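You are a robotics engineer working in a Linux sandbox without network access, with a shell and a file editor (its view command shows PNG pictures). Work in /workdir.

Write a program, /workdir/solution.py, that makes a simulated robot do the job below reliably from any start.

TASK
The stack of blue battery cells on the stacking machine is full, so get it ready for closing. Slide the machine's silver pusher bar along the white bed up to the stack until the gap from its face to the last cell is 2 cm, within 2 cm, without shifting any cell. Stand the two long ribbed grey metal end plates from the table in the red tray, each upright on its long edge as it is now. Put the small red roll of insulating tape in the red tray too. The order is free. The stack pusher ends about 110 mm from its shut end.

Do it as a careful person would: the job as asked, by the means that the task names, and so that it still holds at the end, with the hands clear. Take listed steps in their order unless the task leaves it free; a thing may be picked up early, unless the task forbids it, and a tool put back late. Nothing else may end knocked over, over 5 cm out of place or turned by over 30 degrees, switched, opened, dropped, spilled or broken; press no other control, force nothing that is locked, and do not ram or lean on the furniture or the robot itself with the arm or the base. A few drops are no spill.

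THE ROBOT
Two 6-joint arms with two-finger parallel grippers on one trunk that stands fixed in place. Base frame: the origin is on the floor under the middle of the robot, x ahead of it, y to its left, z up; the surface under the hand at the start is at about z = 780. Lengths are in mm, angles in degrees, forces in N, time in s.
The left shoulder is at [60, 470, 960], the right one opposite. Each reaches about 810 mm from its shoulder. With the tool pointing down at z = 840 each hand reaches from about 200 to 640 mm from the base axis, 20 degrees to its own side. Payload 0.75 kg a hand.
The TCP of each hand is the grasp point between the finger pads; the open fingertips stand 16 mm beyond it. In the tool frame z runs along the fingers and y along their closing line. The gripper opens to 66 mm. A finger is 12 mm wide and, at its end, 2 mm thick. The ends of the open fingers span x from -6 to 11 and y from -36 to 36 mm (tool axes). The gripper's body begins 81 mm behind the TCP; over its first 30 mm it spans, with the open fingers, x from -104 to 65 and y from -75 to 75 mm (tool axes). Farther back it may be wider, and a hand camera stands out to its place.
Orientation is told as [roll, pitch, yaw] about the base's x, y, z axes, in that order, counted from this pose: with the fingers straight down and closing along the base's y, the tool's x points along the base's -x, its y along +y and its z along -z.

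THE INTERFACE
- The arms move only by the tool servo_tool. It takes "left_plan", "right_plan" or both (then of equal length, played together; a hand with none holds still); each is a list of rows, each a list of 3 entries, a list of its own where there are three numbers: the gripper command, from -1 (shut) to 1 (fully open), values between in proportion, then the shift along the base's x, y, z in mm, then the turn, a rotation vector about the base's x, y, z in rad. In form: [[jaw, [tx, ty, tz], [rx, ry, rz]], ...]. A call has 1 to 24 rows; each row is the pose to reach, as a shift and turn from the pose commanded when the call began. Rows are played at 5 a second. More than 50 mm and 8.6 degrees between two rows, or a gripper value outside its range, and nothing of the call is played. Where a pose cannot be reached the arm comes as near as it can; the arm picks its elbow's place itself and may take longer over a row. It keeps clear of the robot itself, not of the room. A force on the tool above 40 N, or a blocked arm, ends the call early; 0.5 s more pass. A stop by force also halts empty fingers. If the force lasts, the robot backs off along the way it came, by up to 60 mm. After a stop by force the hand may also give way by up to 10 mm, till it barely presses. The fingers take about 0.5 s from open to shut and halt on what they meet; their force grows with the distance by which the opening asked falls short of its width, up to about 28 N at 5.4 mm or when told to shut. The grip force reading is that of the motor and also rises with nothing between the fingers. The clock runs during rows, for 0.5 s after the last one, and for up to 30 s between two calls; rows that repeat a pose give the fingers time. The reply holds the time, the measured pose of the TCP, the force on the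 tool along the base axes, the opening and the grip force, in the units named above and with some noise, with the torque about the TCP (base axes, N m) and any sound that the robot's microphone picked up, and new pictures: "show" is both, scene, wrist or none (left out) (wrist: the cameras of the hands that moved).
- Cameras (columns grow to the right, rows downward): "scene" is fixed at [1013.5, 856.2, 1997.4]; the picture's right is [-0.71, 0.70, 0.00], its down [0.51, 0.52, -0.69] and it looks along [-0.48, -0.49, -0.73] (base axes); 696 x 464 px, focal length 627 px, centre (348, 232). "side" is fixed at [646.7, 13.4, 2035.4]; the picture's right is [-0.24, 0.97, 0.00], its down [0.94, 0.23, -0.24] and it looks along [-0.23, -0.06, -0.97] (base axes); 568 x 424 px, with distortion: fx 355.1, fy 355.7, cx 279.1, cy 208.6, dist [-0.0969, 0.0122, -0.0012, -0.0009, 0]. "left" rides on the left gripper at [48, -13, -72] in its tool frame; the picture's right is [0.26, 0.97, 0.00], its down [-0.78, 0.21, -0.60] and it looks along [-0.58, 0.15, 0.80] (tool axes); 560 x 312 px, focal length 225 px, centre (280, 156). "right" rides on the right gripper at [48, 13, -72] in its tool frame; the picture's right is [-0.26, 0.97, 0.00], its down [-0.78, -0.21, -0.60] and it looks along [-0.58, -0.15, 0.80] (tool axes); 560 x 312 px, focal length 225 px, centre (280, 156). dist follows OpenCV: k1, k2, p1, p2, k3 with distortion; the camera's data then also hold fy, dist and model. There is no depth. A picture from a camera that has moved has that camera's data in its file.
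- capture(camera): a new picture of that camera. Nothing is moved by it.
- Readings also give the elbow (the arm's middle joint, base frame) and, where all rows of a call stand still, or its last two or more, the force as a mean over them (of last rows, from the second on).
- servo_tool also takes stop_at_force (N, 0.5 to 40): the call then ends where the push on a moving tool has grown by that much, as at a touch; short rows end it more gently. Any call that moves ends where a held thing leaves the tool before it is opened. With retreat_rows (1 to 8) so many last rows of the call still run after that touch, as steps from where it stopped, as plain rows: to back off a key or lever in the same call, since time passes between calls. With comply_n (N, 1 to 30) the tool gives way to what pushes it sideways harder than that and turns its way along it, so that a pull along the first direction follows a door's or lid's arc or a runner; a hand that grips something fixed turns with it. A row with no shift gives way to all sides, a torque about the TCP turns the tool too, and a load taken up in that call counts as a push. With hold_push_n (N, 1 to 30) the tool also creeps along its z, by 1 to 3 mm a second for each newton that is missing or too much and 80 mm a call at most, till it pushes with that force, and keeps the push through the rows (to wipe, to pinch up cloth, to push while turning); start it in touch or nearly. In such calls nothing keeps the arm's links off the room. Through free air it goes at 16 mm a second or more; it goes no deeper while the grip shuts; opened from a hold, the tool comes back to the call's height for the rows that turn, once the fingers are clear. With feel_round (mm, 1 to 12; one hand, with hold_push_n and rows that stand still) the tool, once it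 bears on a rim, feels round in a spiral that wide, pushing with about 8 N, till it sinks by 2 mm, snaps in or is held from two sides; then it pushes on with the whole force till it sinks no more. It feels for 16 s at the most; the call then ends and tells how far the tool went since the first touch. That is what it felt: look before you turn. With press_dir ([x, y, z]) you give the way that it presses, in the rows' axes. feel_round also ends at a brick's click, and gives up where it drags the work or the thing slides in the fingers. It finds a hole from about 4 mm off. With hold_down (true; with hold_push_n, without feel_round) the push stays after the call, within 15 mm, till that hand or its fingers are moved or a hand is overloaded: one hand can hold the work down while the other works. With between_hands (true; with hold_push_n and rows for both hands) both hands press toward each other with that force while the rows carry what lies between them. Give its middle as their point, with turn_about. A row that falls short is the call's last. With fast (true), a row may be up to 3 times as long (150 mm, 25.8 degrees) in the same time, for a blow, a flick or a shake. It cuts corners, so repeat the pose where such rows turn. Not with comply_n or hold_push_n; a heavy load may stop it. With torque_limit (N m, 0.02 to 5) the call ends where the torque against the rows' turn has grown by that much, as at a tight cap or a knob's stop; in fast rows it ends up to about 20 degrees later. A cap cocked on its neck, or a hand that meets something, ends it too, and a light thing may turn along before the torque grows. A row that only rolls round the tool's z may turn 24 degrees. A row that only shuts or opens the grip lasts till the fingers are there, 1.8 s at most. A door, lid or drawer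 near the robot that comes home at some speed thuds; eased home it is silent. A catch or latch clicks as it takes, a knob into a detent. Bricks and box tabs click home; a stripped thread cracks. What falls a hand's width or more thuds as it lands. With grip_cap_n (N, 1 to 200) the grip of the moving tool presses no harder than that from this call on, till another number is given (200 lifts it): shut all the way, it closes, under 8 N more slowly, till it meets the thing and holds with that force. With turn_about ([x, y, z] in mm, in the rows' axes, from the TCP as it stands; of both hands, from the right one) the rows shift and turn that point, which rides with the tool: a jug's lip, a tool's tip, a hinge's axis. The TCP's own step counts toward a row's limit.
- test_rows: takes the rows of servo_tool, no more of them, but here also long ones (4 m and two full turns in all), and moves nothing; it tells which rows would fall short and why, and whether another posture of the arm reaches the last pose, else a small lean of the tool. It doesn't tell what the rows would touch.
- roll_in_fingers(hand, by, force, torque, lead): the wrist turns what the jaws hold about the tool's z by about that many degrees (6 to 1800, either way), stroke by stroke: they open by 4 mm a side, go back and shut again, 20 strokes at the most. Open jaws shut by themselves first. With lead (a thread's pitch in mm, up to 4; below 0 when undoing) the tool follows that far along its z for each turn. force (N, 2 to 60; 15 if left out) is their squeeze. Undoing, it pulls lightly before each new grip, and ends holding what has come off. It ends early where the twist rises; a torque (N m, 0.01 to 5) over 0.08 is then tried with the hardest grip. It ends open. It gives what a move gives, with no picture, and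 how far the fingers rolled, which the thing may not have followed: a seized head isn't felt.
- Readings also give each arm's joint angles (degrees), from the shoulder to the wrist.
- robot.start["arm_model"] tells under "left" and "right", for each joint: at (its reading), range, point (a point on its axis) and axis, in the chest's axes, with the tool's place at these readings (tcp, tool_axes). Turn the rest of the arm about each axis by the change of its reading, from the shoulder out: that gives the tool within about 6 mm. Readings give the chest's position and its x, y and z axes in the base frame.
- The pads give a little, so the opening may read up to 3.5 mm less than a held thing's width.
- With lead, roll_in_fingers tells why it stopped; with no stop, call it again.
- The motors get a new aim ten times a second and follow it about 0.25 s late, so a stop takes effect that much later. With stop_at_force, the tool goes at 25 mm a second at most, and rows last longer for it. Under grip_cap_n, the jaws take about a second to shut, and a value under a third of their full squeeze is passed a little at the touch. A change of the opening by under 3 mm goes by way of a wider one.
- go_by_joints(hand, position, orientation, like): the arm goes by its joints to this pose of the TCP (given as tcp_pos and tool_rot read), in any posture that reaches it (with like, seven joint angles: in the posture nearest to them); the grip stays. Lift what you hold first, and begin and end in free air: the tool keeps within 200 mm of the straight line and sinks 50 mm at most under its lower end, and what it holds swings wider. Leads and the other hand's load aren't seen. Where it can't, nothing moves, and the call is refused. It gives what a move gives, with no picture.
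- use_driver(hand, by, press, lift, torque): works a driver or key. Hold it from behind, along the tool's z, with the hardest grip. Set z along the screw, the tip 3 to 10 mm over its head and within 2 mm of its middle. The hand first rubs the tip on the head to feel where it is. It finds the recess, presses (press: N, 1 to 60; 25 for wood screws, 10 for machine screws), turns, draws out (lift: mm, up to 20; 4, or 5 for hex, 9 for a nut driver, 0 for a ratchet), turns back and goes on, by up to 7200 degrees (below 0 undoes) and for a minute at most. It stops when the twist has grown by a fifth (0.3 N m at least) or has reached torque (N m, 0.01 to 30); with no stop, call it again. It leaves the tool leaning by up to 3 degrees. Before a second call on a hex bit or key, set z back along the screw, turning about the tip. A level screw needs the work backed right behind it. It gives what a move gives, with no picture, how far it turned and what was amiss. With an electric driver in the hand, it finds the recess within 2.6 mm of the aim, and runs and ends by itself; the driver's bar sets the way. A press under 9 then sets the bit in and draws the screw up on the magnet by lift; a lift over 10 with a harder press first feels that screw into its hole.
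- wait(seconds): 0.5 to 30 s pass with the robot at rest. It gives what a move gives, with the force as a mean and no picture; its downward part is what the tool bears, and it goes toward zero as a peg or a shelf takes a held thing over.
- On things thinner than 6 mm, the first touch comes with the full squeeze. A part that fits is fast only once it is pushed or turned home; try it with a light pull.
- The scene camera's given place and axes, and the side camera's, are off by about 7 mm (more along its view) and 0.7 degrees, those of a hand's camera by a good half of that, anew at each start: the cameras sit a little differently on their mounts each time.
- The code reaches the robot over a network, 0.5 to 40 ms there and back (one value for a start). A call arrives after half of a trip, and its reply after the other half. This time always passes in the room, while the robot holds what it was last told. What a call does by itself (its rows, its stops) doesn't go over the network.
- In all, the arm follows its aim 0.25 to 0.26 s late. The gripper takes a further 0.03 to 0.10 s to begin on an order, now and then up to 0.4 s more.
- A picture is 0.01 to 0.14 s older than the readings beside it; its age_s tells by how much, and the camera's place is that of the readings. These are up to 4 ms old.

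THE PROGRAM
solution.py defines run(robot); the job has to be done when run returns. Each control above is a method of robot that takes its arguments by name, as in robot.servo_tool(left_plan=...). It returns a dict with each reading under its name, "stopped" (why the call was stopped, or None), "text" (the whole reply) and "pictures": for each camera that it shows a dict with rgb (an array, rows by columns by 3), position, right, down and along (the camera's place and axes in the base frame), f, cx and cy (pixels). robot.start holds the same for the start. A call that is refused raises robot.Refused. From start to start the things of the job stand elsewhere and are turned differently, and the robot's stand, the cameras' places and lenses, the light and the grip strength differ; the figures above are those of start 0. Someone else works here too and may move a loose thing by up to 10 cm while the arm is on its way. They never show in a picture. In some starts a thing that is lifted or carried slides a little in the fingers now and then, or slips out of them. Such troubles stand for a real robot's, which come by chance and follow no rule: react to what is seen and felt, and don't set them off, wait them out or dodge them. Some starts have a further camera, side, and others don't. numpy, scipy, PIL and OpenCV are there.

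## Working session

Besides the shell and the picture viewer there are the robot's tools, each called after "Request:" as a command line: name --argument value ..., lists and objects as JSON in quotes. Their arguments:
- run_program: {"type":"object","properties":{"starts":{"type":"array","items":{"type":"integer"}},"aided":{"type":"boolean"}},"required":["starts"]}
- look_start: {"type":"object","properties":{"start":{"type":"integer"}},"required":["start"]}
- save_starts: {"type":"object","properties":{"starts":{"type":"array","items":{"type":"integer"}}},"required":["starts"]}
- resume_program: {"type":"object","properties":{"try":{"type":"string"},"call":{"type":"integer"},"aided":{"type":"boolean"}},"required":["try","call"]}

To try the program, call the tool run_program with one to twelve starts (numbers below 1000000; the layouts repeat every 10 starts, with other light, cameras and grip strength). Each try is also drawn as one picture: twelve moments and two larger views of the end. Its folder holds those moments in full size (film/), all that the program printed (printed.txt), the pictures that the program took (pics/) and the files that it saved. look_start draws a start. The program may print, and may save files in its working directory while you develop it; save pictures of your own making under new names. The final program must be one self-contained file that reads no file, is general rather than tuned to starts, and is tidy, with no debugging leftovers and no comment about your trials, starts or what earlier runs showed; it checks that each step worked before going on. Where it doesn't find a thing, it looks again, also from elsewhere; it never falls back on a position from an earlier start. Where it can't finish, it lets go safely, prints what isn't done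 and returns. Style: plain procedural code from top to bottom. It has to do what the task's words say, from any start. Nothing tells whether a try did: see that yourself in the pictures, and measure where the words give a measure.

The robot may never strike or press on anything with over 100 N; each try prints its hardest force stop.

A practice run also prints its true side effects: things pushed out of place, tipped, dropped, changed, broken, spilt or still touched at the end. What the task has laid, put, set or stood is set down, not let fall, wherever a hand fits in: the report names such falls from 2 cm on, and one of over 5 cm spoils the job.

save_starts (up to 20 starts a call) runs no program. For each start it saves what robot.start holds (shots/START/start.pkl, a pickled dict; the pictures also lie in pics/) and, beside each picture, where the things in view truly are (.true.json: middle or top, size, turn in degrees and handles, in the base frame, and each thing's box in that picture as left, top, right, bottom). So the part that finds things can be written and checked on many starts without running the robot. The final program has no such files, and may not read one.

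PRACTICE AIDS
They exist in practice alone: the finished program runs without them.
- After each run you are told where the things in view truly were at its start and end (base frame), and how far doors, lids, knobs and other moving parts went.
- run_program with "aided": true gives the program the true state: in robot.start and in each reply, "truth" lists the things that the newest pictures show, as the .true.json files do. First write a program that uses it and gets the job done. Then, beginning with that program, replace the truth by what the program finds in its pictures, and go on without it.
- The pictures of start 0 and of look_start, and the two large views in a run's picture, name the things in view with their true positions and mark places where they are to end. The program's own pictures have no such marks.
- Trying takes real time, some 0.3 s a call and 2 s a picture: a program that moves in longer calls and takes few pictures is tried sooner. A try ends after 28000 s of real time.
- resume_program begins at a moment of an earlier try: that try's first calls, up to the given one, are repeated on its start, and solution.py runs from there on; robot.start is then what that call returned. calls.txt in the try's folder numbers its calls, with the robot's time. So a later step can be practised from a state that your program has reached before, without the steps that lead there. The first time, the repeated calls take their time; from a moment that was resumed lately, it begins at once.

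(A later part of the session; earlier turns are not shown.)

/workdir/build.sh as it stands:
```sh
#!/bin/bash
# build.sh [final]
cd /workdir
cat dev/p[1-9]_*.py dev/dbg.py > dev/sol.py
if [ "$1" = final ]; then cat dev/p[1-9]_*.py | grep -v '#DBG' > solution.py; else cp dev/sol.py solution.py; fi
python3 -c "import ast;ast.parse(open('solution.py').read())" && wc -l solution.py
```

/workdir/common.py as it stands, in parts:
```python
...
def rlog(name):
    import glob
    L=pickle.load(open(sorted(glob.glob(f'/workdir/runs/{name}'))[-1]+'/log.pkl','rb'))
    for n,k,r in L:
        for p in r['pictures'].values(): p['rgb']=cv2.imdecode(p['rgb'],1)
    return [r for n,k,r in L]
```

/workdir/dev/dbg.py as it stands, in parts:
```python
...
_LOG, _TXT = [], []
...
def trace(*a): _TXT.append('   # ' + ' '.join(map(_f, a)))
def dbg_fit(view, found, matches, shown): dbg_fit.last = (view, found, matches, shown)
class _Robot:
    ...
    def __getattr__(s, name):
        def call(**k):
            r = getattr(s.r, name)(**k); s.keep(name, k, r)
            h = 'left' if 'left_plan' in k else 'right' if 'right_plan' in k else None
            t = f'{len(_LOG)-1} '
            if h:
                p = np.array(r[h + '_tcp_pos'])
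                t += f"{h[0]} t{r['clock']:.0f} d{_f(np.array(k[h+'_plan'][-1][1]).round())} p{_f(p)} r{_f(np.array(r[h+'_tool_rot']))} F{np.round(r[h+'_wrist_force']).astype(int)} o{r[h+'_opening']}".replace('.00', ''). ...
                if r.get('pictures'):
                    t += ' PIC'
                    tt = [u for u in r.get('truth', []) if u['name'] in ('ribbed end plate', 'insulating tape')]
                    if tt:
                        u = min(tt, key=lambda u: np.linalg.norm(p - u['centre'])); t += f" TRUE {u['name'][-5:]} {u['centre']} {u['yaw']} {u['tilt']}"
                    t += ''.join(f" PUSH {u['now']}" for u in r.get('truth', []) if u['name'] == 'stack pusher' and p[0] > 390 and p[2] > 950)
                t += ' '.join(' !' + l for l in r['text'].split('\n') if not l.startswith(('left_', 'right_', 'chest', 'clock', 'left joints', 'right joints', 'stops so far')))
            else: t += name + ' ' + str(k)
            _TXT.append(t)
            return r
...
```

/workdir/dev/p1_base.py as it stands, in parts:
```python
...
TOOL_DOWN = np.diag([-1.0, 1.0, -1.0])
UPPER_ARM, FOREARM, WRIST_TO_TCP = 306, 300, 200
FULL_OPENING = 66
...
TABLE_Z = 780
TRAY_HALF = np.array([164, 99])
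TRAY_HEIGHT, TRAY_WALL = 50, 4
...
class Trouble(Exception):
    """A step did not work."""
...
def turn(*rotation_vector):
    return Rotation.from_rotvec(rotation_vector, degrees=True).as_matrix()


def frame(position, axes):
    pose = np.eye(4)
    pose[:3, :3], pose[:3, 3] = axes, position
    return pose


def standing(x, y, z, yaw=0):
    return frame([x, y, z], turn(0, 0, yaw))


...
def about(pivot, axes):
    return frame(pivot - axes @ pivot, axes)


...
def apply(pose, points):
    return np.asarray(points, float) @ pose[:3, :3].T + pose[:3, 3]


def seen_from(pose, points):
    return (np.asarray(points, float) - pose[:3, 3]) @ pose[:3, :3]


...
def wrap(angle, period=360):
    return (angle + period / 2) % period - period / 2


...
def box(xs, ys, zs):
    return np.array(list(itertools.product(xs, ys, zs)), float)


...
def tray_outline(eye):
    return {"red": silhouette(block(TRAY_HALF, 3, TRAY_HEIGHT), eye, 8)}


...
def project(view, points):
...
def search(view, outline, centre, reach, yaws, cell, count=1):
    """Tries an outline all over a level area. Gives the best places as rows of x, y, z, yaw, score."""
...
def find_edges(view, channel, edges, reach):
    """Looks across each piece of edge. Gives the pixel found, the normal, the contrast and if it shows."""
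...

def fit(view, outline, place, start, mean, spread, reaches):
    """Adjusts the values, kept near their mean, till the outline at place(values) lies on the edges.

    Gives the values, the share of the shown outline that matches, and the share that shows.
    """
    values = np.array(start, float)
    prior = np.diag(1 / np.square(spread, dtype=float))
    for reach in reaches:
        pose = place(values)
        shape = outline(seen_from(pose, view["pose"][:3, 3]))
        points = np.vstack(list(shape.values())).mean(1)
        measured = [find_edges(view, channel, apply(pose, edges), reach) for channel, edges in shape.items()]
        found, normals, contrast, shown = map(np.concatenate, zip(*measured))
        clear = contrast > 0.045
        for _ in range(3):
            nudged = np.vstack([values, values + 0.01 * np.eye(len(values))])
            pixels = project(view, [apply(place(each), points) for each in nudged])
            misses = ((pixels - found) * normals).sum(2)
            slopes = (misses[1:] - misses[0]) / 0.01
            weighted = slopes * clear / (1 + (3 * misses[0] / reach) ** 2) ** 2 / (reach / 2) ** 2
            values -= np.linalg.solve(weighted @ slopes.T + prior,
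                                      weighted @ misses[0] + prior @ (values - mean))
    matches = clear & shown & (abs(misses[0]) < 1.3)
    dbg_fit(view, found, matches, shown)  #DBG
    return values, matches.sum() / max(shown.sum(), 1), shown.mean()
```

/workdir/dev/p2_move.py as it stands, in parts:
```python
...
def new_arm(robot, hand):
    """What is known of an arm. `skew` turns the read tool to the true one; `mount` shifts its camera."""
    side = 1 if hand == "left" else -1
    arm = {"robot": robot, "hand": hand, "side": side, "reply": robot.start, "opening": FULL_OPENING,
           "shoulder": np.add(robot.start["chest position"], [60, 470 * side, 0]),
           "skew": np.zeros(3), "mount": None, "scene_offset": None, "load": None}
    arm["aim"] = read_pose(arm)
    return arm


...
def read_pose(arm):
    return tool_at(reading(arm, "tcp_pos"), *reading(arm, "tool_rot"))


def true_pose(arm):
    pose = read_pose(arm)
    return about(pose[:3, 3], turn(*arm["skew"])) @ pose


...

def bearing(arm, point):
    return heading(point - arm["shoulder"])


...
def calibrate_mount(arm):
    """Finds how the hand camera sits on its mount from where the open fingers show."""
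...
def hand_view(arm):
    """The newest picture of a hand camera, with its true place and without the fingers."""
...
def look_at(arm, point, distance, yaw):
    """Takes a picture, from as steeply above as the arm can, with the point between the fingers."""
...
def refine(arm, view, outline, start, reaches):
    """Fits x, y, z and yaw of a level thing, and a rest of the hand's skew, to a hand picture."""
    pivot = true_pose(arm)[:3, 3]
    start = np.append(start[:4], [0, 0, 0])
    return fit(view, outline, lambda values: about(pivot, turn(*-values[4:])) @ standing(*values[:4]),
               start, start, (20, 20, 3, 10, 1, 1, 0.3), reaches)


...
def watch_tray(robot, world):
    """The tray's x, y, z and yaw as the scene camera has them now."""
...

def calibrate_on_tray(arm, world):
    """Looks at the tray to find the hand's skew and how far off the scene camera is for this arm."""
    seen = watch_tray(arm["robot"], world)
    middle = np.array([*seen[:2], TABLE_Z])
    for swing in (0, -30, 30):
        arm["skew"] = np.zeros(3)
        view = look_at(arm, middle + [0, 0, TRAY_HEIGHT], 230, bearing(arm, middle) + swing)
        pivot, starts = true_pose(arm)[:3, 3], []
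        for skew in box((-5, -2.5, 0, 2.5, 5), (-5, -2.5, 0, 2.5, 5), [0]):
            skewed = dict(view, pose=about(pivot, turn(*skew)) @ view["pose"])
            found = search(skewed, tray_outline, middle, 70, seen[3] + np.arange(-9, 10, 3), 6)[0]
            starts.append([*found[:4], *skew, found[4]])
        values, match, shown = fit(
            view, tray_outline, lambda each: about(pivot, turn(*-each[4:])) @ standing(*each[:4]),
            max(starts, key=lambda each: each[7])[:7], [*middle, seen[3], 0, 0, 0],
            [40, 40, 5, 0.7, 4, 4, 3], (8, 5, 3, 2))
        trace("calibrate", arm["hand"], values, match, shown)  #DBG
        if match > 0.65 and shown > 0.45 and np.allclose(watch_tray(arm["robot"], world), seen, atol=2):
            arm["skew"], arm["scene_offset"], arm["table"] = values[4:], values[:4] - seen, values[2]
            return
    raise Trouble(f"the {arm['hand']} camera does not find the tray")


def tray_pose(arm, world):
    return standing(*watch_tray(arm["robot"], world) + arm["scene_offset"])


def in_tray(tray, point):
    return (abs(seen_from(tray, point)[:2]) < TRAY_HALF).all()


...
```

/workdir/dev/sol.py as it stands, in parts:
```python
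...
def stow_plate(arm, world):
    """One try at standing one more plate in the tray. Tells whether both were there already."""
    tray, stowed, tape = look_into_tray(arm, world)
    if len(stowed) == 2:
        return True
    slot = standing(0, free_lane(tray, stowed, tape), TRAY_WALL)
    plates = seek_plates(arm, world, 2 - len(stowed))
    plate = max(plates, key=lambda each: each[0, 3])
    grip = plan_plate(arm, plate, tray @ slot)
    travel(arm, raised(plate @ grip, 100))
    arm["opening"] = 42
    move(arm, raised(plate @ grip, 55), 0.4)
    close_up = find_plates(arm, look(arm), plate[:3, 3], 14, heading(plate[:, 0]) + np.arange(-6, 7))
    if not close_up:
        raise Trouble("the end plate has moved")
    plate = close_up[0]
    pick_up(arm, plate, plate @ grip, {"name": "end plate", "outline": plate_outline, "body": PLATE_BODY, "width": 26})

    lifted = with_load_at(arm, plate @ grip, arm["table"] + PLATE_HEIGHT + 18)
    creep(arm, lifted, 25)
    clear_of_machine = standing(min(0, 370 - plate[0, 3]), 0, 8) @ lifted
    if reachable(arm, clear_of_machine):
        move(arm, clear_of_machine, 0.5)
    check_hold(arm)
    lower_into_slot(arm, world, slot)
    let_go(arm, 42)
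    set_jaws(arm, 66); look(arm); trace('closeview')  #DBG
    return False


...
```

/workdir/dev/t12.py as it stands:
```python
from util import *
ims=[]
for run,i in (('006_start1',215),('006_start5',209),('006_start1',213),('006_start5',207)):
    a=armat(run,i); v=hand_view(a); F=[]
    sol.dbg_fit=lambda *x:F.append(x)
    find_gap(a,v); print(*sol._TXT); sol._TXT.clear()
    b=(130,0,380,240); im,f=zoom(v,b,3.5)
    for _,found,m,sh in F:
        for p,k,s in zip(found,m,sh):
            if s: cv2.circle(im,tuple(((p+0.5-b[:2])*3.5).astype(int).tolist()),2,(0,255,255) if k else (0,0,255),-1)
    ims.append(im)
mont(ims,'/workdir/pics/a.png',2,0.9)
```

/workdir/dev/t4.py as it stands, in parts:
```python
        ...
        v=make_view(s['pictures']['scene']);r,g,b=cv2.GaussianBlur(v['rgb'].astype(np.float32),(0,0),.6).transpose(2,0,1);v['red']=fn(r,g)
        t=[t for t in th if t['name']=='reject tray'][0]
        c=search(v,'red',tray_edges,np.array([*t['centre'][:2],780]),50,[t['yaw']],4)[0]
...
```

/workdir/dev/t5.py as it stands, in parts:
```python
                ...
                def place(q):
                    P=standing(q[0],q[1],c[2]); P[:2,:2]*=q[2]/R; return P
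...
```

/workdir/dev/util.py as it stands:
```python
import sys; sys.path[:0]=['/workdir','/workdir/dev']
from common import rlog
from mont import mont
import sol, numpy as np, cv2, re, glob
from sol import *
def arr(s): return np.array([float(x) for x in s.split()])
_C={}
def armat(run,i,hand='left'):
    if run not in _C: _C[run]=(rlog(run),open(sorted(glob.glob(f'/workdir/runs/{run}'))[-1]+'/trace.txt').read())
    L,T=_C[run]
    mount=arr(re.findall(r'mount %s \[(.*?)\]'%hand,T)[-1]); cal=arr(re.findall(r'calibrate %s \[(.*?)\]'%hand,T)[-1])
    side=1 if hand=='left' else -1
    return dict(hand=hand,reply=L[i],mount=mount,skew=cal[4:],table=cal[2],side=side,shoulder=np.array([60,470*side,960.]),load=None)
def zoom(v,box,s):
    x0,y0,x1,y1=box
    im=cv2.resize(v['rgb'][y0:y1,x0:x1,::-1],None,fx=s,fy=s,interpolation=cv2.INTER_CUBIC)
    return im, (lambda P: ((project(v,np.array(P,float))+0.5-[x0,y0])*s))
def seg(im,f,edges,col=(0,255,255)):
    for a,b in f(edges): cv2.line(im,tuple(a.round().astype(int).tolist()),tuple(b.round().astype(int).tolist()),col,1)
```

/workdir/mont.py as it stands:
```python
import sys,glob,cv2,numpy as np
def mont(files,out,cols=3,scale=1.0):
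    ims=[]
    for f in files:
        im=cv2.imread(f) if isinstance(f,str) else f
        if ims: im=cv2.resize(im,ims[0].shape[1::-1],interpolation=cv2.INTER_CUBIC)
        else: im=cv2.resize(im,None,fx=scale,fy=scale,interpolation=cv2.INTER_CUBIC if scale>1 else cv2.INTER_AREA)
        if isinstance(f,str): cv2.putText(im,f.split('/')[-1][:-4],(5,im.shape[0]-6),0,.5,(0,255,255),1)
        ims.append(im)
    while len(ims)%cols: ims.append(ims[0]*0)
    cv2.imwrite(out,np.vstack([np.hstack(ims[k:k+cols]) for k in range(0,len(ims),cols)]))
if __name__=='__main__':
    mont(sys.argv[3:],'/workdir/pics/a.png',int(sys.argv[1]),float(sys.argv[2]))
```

```bash
cd /workdir && sed -i "s/for run,i in .*/for run,i in eval(sys.argv[1]):/; s/b=(130,0,380,240); im,f=zoom(v,b,3.5)/b=(130,90,380,250); im,f=zoom(v,b,3.5)/" dev/t12.py && python3 dev/t12.py "(('007_start6',200),('007_start3',233),('007_start3',235),('007_start2',213))"; grep -E "# (stack|pusher)|PUSH" runs/007_start{3,6,8,10}/trace.txt | sed -E 's/runs.007_//; s/.trace.txt//; s/ l t.*PUSH/ PUSH/; s/start[0-9]*: +# / /; s/\[[^]]*\] ([0-9.]+ \[)/\1/' | paste -sd' ' | sed 's/start/\n/g'
```

```text
   # stack [20.0 -60.0 -21.0] 0.72 [944.3 29.2 877.2 -0.02 0.21 -1.5 0.11] 0.61 1.00    # pusher [0.64 49.6 1.1] 0.90 0.62 1.00
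   # stack [60.0 -258.0 -3.0] 0.39 [1025.0 37.2 878.7 0.01 0.39 -0.55 -0.10] 0.74 0.46
   # stack [-20.0 -60.0 0.00] 0.56 [940.2 50.7 878.6 0.02 3.5 -1.2 -0.25] 0.52 1.00    # pusher [0.21 154.1 -2.9] 0.90 0.66 1.00
   # stack [0.00 -6.0 -3.0] 0.81 [943.4 88.0 875.2 -0.10 -0.49 -0.03 0.91] 0.69 1.00    # pusher [0.47 5.6 0.17] 0.90 0.77 1.00

3:231 PUSH -150.0  stack 0.53 [1003.5 53.1 878.7 -0.11 -0.03 -0.29 0.85] 0.69 0.67  pusher [0.65 159.9 14.6] 0.61 0.55 1.00 
3:233 PUSH -150.0  stack 0.39 [1024.4 37.3 878.7 0.02 0.38 -0.56 -0.14] 0.72 0.46 
3:235 PUSH -150.0  stack 0.56 [941.9 49.7 878.6 0.03 3.5 -1.3 -0.35] 0.49 1.00  pusher [0.31 154.6 -3.0] 0.90 0.70 1.00  stack 0.66 [936.6 5.5 878.5 -0.01 2.7 -1.1 -0.02] 0.55 1.00  pusher [0.00 48.5 -7.8] 0.92 0.62 1.00  stack 0.65 [941.6 19.9 878.4 -0.09 3.1 -1.9 0.51] 0.83 1.00  pusher [0.53 28.4 -0.49] 0.95 0.87 1.00 
6:174 PUSH -150.0  stack 0.55 [943.4 70.7 877.7 0.02 -0.10 -0.08 -0.16] 0.49 0.73  pusher [0.16 150.0 -2.3] 1.00 0.81 1.00 
6:200 PUSH -0.6  stack 0.72 [944.0 28.4 877.1 -0.01 0.15 -1.5 0.05] 0.61 1.00  pusher [0.60 49.9 0.84] 0.90 0.62 1.00  stack 0.76 [949.6 43.3 877.7 -0.00 0.70 -1.8 -0.03] 0.82 1.00  pusher [0.10 36.1 -3.1] 0.87 0.66 1.00  stack 0.74 [942.1 40.0 877.3 -0.04 -0.49 -1.5 0.28] 0.84 1.00  pusher [0.25 35.7 -2.2] 0.90 0.64 1.00 
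8:188 PUSH -150.0  stack 0.62 [952.1 92.0 878.1 -0.15 -0.57 -1.2 1.3] 0.67 0.72  pusher [-0.22 143.1 4.3] 1.00 0.91 1.00 
8:213 PUSH -37.8  stack 0.75 [955.4 67.9 878.1 0.08 -1.1 -0.39 -0.57] 0.70 1.00  pusher [-0.16 40.3 -4.1] 0.94 0.64 1.00 
8:233 PUSH -4.1  stack 0.74 [954.1 75.6 877.9 0.08 -0.56 -0.26 -0.59] 0.80 1.00  pusher [0.53 -1.4 2.2] 0.95 0.74 1.00 
8:251 PUSH -8.3  stack 0.78 [955.3 71.4 877.9 0.03 -0.67 -0.26 -0.14] 0.77 1.00  pusher [0.58 9.7 1.9] 0.94 0.83 1.00 
10:265 PUSH -150.0  stack 0.53 [998.9 72.2 875.1 -0.15 0.41 -0.22 1.2] 0.54 0.77  pusher [-0.86 151.0 -17.2] 0.50 0.81 1.00 
10:267 PUSH -150.0  stack 0.53 [1015.5 66.0 875.0 -0.19 0.08 -0.41 1.5] 0.62 0.64  pusher [-0.03 158.8 4.9] 0.42 0.49 1.00 
10:269 PUSH -150.0  stack 0.69 [932.4 57.9 874.6 0.05 0.32 -0.82 -0.40] 0.61 1.00  pusher [0.09 147.1 0.99] 0.62 0.41 0.87 
10:271 PUSH -150.0  stack 0.67 [935.0 78.6 875.0 -0.10 1.4 0.19 0.76] 0.80 0.92  pusher [0.69 144.1 -0.55] 0.98 0.79 1.00 
10:296 PUSH -6.7  stack 0.75 [944.2 67.1 874.4 -0.03 0.76 -1.7 0.23] 0.71 1.00  pusher [0.54 9.8 1.6] 0.88 0.68 1.00 
10:317 PUSH -12.0  stack 0.76 [943.6 67.9 874.3 0.02 0.36 -1.8 -0.16] 0.70 1.00  pusher [0.59 11.2 1.7] 0.84 0.64 1.00
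```

View /workdir/pics/a.png

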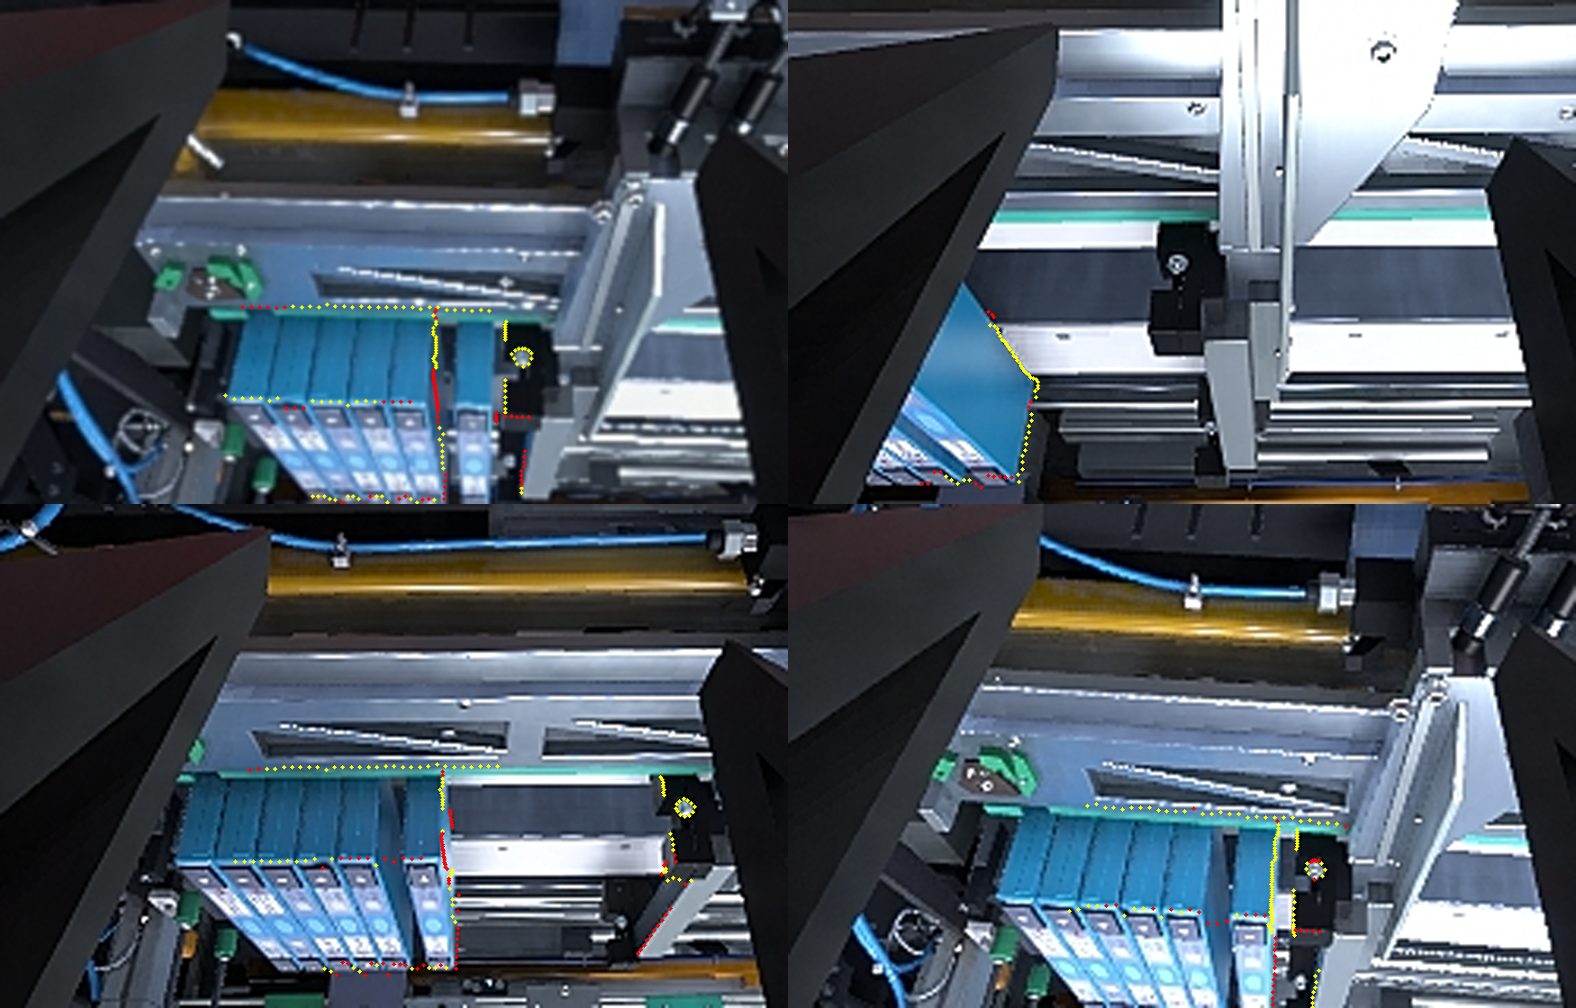

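```bash
cd /workdir && for s in 3 7 10; do echo == $s; grep -E -B4 "# tray " runs/007_start$s/trace.txt | grep -E "PIC|plate\?|# tray" | sed -E 's/ t[0-9]+ d\[0 0 0\]//; s/F\[.*//' | head -12 | cut -c1-140; done; grep -E "lean|foot|TROUBLE" runs/007_start10/trace.txt | head -12; cat > dev/t11.py <<'E'
from util import *
ims=[]
for run,k in (('007_start3',2),('007_start7',2),('007_start10',1)):
    T=open(f'/workdir/runs/{run}/trace.txt').read().split('# tray ')[k]; i=int(re.findall(r'\n(\d+) l',T)[-1]); print(i)
    ims.append(rlog(run)[i]['pictures']['left']['rgb'][:,140:420,::-1])
mont(ims,'/workdir/pics/a.png',3,2)
E
python3 dev/t11.py
```

```text
== 3
63 l p[289.4 41 1045.8] r[0.60 1.8 15.0] 
   # plate? [321.1 137.0 788.8 8.6 0.60] [321.7 140.3 786.8 8.5 0.78 -0.03 -0.00] 0.62 0.94
   # tray [390.6 77.1 784.8] 8.62 [384.7 77.6 780.3 8.8 1.6 -0.43 -0.00] 0.83 0.76
   # plate? [309.1 133.0 788.8 8.6 0.56] [308.2 132.0 789.4 8.5 -0.14 0.02 -0.00] 0.62 0.89
   # plate? [289.1 131.0 788.8 8.6 0.55] [290.7 129.4 789.2 8.6 -0.13 0.07 0.00] 0.64 0.84
   # plate? [381.1 77.0 788.8 188.6 0.53] [391.6 82.1 782.6 188.5 0.89 -1.8 -0.00] 0.98 1.00
   # plate? [331.1 71.0 788.8 8.6 0.45] [334.2 71.9 785.9 8.6 0.36 -0.46 0.00] 0.65 0.88
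   # tray [390.6 77.1 784.8] 8.62 [383.9 78.1 779.9 8.6 1.6 0.07 -0.00] 0.84 0.70
175 l p[290.6 39.2 1047.3] r[0.50 1.7 15.2] 
   # plate? [383.1 77.0 788.8 188.6 0.50] [391.9 81.3 782.7 188.4 0.87 -1.9 -0.00] 0.96 1.00
   # plate? [291.1 91.0 788.8 186.6 0.47] [291.7 94.0 787.0 187.4 0.43 0.01 -0.00] 0.62 0.80
   # tray [390.6 77.1 784.8] 8.62 [384.7 77.0 779.9 8.7 1.5 -0.34 -0.00] 0.80 0.77
== 7
61 l p[285.6 49.2 1045.0] r[4.3 2.8 -16.4] 
   # plate? [332.2 134.6 788.1 -15.1 0.56] [334.8 136.8 787.1 -15.2 0.55 -0.14 0.00] 0.66 0.87
   # tray [393.6 42.9 784.1] -15.07 [394.9 45.3 780.0 -15.3 1.2 0.07 -0.00] 0.90 0.85
116 l p[287.9 48 1026.8] r[5.9 3.9 -16.2] 
   # plate? [392.2 48.6 788.1 -15.1 0.56] [400.0 48.4 784.3 -14.0 0.11 -1.3 -0.00] 0.94 1.00
   # plate? [332.2 132.6 788.1 -15.1 0.56] [334.1 131.8 788.7 -15.5 -0.15 0.10 0.00] 0.62 0.86
   # plate? [342.2 60.6 788.1 -13.1 0.51] [346.9 60.8 785.9 -14.0 -0.03 -0.88 0.00] 0.62 0.89
   # tray [393.6 42.9 784.1] -15.07 [395.5 45.3 779.6 -15.4 1.1 0.06 -0.00] 0.91 0.82
171 l p[287.1 47.9 1028.3] r[5.9 3.8 -16.3] 
   # plate? [392.2 46.6 788.1 -15.1 0.54] [399.6 49.0 783.7 -14.1 0.33 -1.1 -0.00] 0.96 1.00
   # tray [393.6 42.9 784.1] -15.07 [396.1 45.7 779.9 -15.4 1.3 -0.03 -0.00] 0.90 0.82
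185 l p[284.7 49.7 1046.4] r[4.3 2.8 -16.3] 
== 10
61 l p[308.7 82.9 1056.3] r[0.70 14.9 -8.9] 
   # tray [382.6 91.6 781.2] -8.45 [390.0 94.8 778.5 -9.1 0.86 -1.1 0.00] 0.81 0.90
121 l p[310.5 81.1 1046.8] r[0.90 15.3 -8.6] 
   # plate? [378.0 91.5 785.2 -10.4 0.81] [383.1 92.8 781.7 -10.7 0.03 -1.1 0.00] 0.72 1.00
   # tray [382.6 91.6 781.2] -8.45 [390.4 94.1 778.1 -9.0 0.68 -1.1 0.00] 0.79 0.87
209 l p[309.7 82 1057.3] r[0.30 14.7 -8.9] 
   # tray [382.6 91.6 781.2] -8.45 [390.8 93.3 777.6 -9.1 0.61 -1.2 0.00] 0.77 0.89
223 l p[311.1 82.1 1056.4] r[0.40 14.6 -8.8] 
   # tray [382.6 91.6 781.2] -8.45 [391.0 94.2 778.0 -9.1 0.85 -1.2 0.00] 0.82 0.88
237 l p[307.9 82.4 1057.1] r[0.40 15 -8.9] 
   # tray [382.6 91.6 781.2] -8.45 [389.9 93.4 777.9 -9.1 0.67 -1.1 0.00] 0.79 0.91
251 l p[310.2 82.5 1055.8] r[0.20 14.8 -9.1] 
   # lean -0.01 -0.50 [-0.43 10.9 30.8]
   # foot -3.02
   # lean -1.24 42.62 [0.39 7.4 75.0]
   # lean -1.23 42.67 [10.8 7.0 74.8]
   # lean -1.42 42.77 [19.7 6.3 74.8]
   # lean -1.56 42.47 [28.6 5.3 74.8]
   # lean -1.63 42.45 [37.4 7.4 74.7]
   # TROUBLE stow_plate the end plate does not come down to the tray's floor
   # TROUBLE stow_plate no upright end plate is found on the table
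   # TROUBLE stow_plate no upright end plate is found on the table
   # TROUBLE stow_plate no upright end plate is found on the table
   # TROUBLE stow_plate no upright end plate is found on the table
175
171
121
```

View /workdir/pics/a.png

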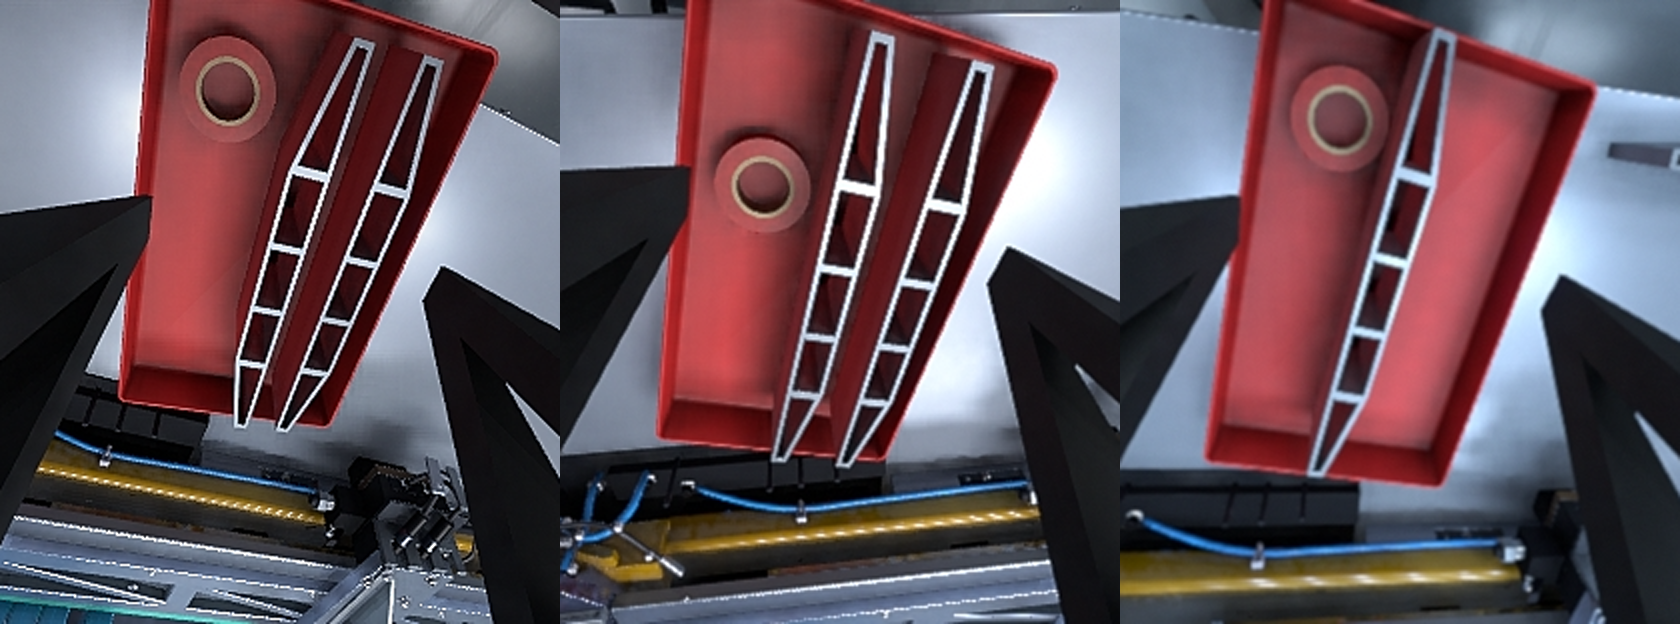

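```bash
cd /workdir && python3 - <<'E'
p='dev/p1_base.py'; s=open(p).read()
s=s.replace("TRAY_HALF = np.array([164, 99])","TRAY_HALF = np.array([165, 100])")
a=s.index("def fit(")
s=s[:a]+'''def fit(view, outline, place, start, mean, spread, reaches):
    """Adjusts the values, kept near their mean, till the outline at place(values) lies on the edges.

    One more value stands for the pixels by which blur displaces all edges. Gives the values,
    the share of the shown outline that matches, and the share that shows.
    """
    values, mean = np.append(start, 0.0), np.append(mean, 0)
    prior = np.diag(1 / np.square([*spread, 0.5]))
    for reach in reaches:
        pose = place(values[:-1])
        shape = outline(seen_from(pose, view["pose"][:3, 3]))
        points = np.vstack(list(shape.values())).mean(1)
        measured = [find_edges(view, channel, apply(pose, edges), reach) for channel, edges in shape.items()]
        found, normals, contrast, shown = map(np.concatenate, zip(*measured))
        clear = contrast > 0.045
        for _ in range(3):
            nudged = np.vstack([values, values + 0.01 * np.eye(len(values))])
            pixels = project(view, [apply(place(each[:-1]), points) for each in nudged])
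            misses = ((pixels - found) * normals).sum(2) + nudged[:, -1:]
            slopes = (misses[1:] - misses[0]) / 0.01
            weighted = slopes * clear / (1 + (3 * misses[0] / reach) ** 2) ** 2 / (reach / 2) ** 2
            values -= np.linalg.solve(weighted @ slopes.T + prior,
                                      weighted @ misses[0] + prior @ (values - mean))
    matches = clear & shown & (abs(misses[0]) < 1.3)
    dbg_fit(view, found, matches, shown); dbg_fit.bias = values[-1]  #DBG
    return values[:-1], matches.sum() / max(shown.sum(), 1), shown.mean()


'''
open(p,'w').write(s)
p='dev/p2_move.py'; s=open(p).read()
a=s.index("def true_pose("); b=s.index("def bearing(")
s=s[:a]+'''def wrist_axes(arm, pose):
    """Axes that follow the wrist, but not the turning of its last joint."""
    wrist = apply(pose, [0, 0, -WRIST_TO_TCP]) - arm["shoulder"]
    x = np.cross([-wrist[1], wrist[0], 0], pose[:3, 2])
    x /= np.linalg.norm(x)
    return np.column_stack([x, np.cross(pose[:3, 2], x), pose[:3, 2]])


def true_pose(arm):
    pose = read_pose(arm)
    return about(pose[:3, 3], turn(*wrist_axes(arm, pose) @ arm["skew"])) @ pose


def as_read(arm, pose):
    return about(pose[:3, 3], turn(*-wrist_axes(arm, pose) @ arm["skew"])) @ pose


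'''+s[b:]
a=s.index("def calibrate_on_tray("); b=s.index("def tray_pose(")
s=s[:a]+'''def calibrate_on_tray(arm, seen):
    """Takes the hand's skew and the scene camera's error from a hand picture of the tray, if it is clear."""
    view, pivot = hand_view(dict(arm, skew=np.zeros(3))), read_pose(arm)[:3, 3]
    middle, starts = [*seen[:2], TABLE_Z], []
    for skew in box((-5, -2.5, 0, 2.5, 5), (-5, -2.5, 0, 2.5, 5), [0]):
        skewed = dict(view, pose=about(pivot, turn(*skew)) @ view["pose"])
        found = search(skewed, tray_outline, middle, 70, seen[3] + np.arange(-9, 10, 3), 6)[0]
        starts.append([*found[:4], *skew, found[4]])
    values, match, shown = fit(
        view, tray_outline, lambda each: about(pivot, turn(*-each[4:])) @ standing(*each[:4]),
        max(starts, key=lambda each: each[7])[:7], [*middle, seen[3], 0, 0, 0],
        [40, 40, 4, 0.7, 4, 4, 3], (8, 5, 3, 2, 2))
    trace("calibrate", arm["hand"], values, match, shown, dbg_fit.bias)  #DBG
    if match < 0.6 or shown < 0.45:
        return False
    arm["skew"] = values[4:] @ wrist_axes(arm, read_pose(arm))
    arm["scene_offset"], arm["table"] = values[:4] - seen, values[2]
    return True


def survey_tray(arm, world):
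    """Looks along the tray from above. Gives its pose and the picture."""
    for swing in (0, -20, 20, -50):
        seen = watch_tray(arm["robot"], world)
        middle = np.array([*seen[:2], TABLE_Z + TRAY_HEIGHT])
        ahead = bearing(arm, middle)
        look_at(arm, middle, 240, ahead + wrap(seen[3] - ahead, 180) + swing)
        if np.allclose(watch_tray(arm["robot"], world), seen, atol=2) and calibrate_on_tray(arm, seen):
            return tray_pose(arm, world), hand_view(arm)
    raise Trouble(f"the {arm['hand']} camera does not find the tray")


'''+s[b:]
s=s.replace('''def tray_pose(arm, world):
    return standing(*watch_tray(arm["robot"], world) + arm["scene_offset"])
''','''def tray_pose(arm, world):
    """The tray's pose now, turned so that its y points to the side that the left arm reaches best."""
    tray = standing(*watch_tray(arm["robot"], world) + arm["scene_offset"])
    if world["plate_side"] is None:
        world["plate_side"] = tray[:3, 1] * np.sign(seen_from(tray, LEFT_SHOULDER)[1])
    return tray if tray[:3, 1] @ world["plate_side"] > 0 else tray @ standing(0, 0, 0, 180)
''')
s=s.replace('''np.add(robot.start["chest position"], [60, 470 * side, 0])''','''robot.start["chest position"] + LEFT_SHOULDER * [1, side, 1]''')
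open(p,'w').write(s)
p='dev/p1_base.py'; s=open(p).read()
s=s.replace("UPPER_ARM, FOREARM,","LEFT_SHOULDER = np.array([60, 470, 0])  # from the chest\nUPPER_ARM, FOREARM,",1)
open(p,'w').write(s)
E
./build.sh; cat >> dev/util.py <<'E'
def truth_of(r,name): return [u for u in r.get('truth',[]) if u['name']==name]
def lines(run): armat.__globals__['_C'].setdefault(run,(rlog(run),open(f'/workdir/runs/{run}/trace.txt').read())); return _C[run]
def before(T,tag,hand='l'):
    out=[];last=None
    for l in T.split('\n'):
        m=re.match(r'(\d+) %s .*PIC'%hand,l)
        if m: last=int(m.group(1))
        if l.startswith('   # '+tag): out.append(last)
    return out
def fresh(L,hand='left'):
    class R: start=L[0]
    a=new_arm(R,hand); calibrate_mount(a); return a
E
cat > dev/t13.py <<'E'
from util import *
from multiprocessing import Pool
def one(run):
    L,T=lines(run); a=fresh(L); o=[]
    seen=arr(re.findall(r'scene tray \[(.*?)\]',T)[0]); tt=truth_of(L[0],'reject tray')[0]; TT=standing(*tt['centre'][:2],780,wrap(tt['yaw']+45,180)-45)
    est=[]
    for i in (before(T,'calibrate left')[0],*before(T,'tray [')[:2]):
        a['reply']=L[i]
        if a['mount'] is None: calibrate_mount(a)
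        calibrate_on_tray(a,seen); est.append(seen_from(TT,(seen+a['scene_offset'])[:3])); o.append(f"{est[-1]} sk{a['skew']}")
    o.append('b%.1f'%dbg_fit.bias)
    s=seen+a['scene_offset']; o.append('\n    close')
    for i in before(T,'closeview'):
        a['reply']=L[i]; q,m,sh=refine(a,hand_view(a),tray_outline,s,(10,6,3,2,2)); o.append(f"{seen_from(TT,q[:3])} {q[4:6]}")
    o.append('need')
    H=before(T,'held at')
    for i in before(T,'lean')[:2]:
        i=H[H.index(i)-1]; a['reply']=L[i]; tool=true_pose(a); u=min(truth_of(L[i],'ribbed end plate'),key=lambda u:np.linalg.norm(tool[:3,3]-u['centre']))
        h=re.search(r'\n%d l.*\n.*\n   # held at \[(.*?)\] (\S+)'%i,T); P=standing(*arr(h.group(1))-[0,0,36],float(h.group(2))); lp=np.linalg.inv(tool)@P; v=hand_view(a)
        f=max((fit(v,plate_outline,lambda q:tool@frame(q[:3],turn(*q[3:]))@lp,[x,0,z,0,0,0],np.zeros(6),[8,2,8,1.5,8,1.5],(10,6,3,2)) for x,z in ((0,0),(3,0),(-3,0))),key=lambda e:e[1])
        c=apply(tool@frame(f[0][:3],turn(*f[0][3:]))@lp,[0,0,36]); o.append(f"{(c-u['centre'])@TT[:3,:3]}")
    return run+' '+' '.join(o)
if __name__=='__main__':
    runs=[r.split('/')[-1] for g in sys.argv[1:] for r in sorted(glob.glob('/workdir/runs/'+g))]
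    for r in Pool(4).map(one,runs): print(re.sub(r' +',' ',r))
E
nproc; time python3 dev/t13.py '005_start[34]' '006*' '007*'
```

```text
1000 solution.py
2
005_start3 [ -5.1 -16.3 2.1] sk[0.8 1.3 6.9] [-7.2 0.1 1.6] sk[-0.1 4.9 6.5] [-6.9 -0.8 1.3] sk[-0. 4.9 6.5] b0.0 
 close need [-3.3 -7.2 0.7]
005_start4 [-8.1 -0.5 0.9] sk[1.8 0.1 1.9] [ 0.6 14.8 2.2] sk[-1.3 1.3 0. ] [ 1.3 16.4 2.9] sk[-1.7 1.7 -0.1] b0.2 
 close need [1.8 1.8 1.3] [1.1 1.3 1.1]
006_start1 [-7.8 3. 3.6] sk[-2.9 -1.3 -0.9] [-4.2 0.3 2.7] sk[-3. -2. -0.5] [-3.8 -1.1 2.6] sk[-2.7 -2. -0.4] b-0.0 
 close [-5.5 -0.3 4.5] [0.1 0.3] [-4. 0.4 3.3] [-0. 0.7] need [-5.8 1.1 4.6] [-5. 0.4 4.6]
006_start5 [-2.2 -0.1 1.4] sk[ 3.2 -1.2 0.8] [22.3 0.1 -1.3] sk[ 1.7 -2.5 0.2] [ 2.4 3.9 -0.3] sk[ 2.7 -0.7 -0.4] b0.2 
 close [3.5 3.5 0. ] [-0.4 -0.3] [-0.1 3.2 -0.4] [-0.1 0. ] need [2.6 2.2 1.8] [3.7 3. 1. ]
007_start10 [-10.4 -17.7 0.3] sk[ 0.4 -0.1 -0.5] [-4. -0.7 0.2] sk[-2.8 1.4 -2.1] [-3. -1.8 -0.5] sk[-2.7 1.2 -2. ] b0.3 
 close [ 2.9 -0. 0.3] [ 0.2 -0.1] need [-2.8 -2.3 1.9] [-1.1 -1.4 1.1]
007_start2 [-2. 1.4 -0.1] sk[-0.9 -0.6 -2.6] [ 0.7 -0.2 -0.3] sk[-0.8 -0.8 -2.5] [ 1.2 -1. -0.4] sk[-0.7 -0.8 -2.4] b-0.2 
 close [ 0.5 -0.4 1.3] [-0.2 0.2] [0. 0.3 0.6] [-0. 0.4] need [-1.7 1.4 2.1] [-2.5 0.5 1.9]
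007_start3 [ -3.1 -16.7 1.8] sk[0.6 1.1 6.6] [-6.7 -2.4 1.1] sk[0.1 4.5 6.6] [-6.8 -3.3 0.6] sk[0.2 4.4 6.6] b-0.0 
 close [-4. -4.8 0.7] [ 0. -0.3] [-7.5 -6.6 0.6] [-0.3 0. ] need [-4.8 -8.6 2. ] [-5. -8.1 2.3]
007_start6 [-5.2 0.1 1.5] sk[-2.4 -0.7 1.9] [-1.7 5.1 1.6] sk[-3.1 -0.4 1.9] [-1.1 5.3 1.7] sk[-3.3 -0.4 1.9] b0.0 
 close [4.2 3.5 2. ] [-0.4 -0. ] [4. 2.9 1.8] [-0.1 0.1] need [-0.2 3. 3.3] [-0.3 1.7 2.7]
007_start7 [ -4.6 -11.6 1.9] sk[ 5. -0.8 -0.4] [ 4.9 -0.8 -1.2] sk[ 2.7 0.3 -1.4] [ 5. 0.1 -0.8] sk[ 2.6 0.5 -1.4] b0.0 
 close [ 4.3 -0.9 -0. ] [ 0.1 -0.2] [ 4.3 -1.2 -0.9] [ 0.1 -0.1] need [ 0.3 -1.6 1.7] [-1. -1.8 1.4]
007_start8 [ 2.1 -7.8 0. ] sk[ 3.7 0.3 -2. ] [ 1.9 -8.4 4.7] sk[ 3.8 0.5 -2.7] [-1.9 -9.9 3.5] sk[ 4.1 0. -3.2] b-0.2 
 close [-1.8 -7.5 1.1] [ 0.3 -0.3] [-1.4 -6.6 3.5] [ 0.2 -0.1] need [-2.4 -6.6 0.9] [-1.5 -6. 1.7]
real	0m10.465s
user	0m18.409s
sys	0m1.451s
```

```bash
cd /workdir && cat > dev/t14.py <<'E'
from util import *
ims=[]
for run,tag in (('007_start10','calibrate left'),('005_start4','tray ['),('006_start5','tray ['),('007_start3','calibrate left')):
    L,T=lines(run); a=fresh(L); seen=arr(re.findall(r'scene tray \[(.*?)\]',T)[0])
    a['reply']=L[before(T,tag)[0]]; calibrate_on_tray(a,seen); print(sol._TXT[-1])
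    _,found,m,sh=dbg_fit.last; v=hand_view(a); b=(100,0,460,312); im,f=zoom(v,b,2.3)
    P=standing(*seen+a['scene_offset']); seg(im,f,apply(P,tray_outline(seen_from(P,v['pose'][:3,3]))['red']),(255,0,0))
    for p,k,s in zip(found,m,sh):
        if s: cv2.circle(im,tuple(((p+0.5-b[:2])*2.3).astype(int).tolist()),1,(0,255,255) if k else (0,255,0),-1)
    ims.append(im)
mont(ims,'/workdir/pics/a.png',2,1)
E
python3 dev/t14.py
```

```text
   # calibrate left [382.2 89.9 780.3 171.6 -0.19 0.11 0.60] 0.87 0.72 0.19
   # calibrate left [414.4 125.6 782.2 172.1 1.8 -0.13 -0.46] 0.88 0.89 0.22
   # calibrate left [439.3 52.1 778.7 174.2 -3.0 0.39 -0.23] 0.61 0.89 -0.04
   # calibrate left [392.6 77.0 781.8 8.7 -0.68 2.4 -6.3] 0.84 0.67 -0.02
```

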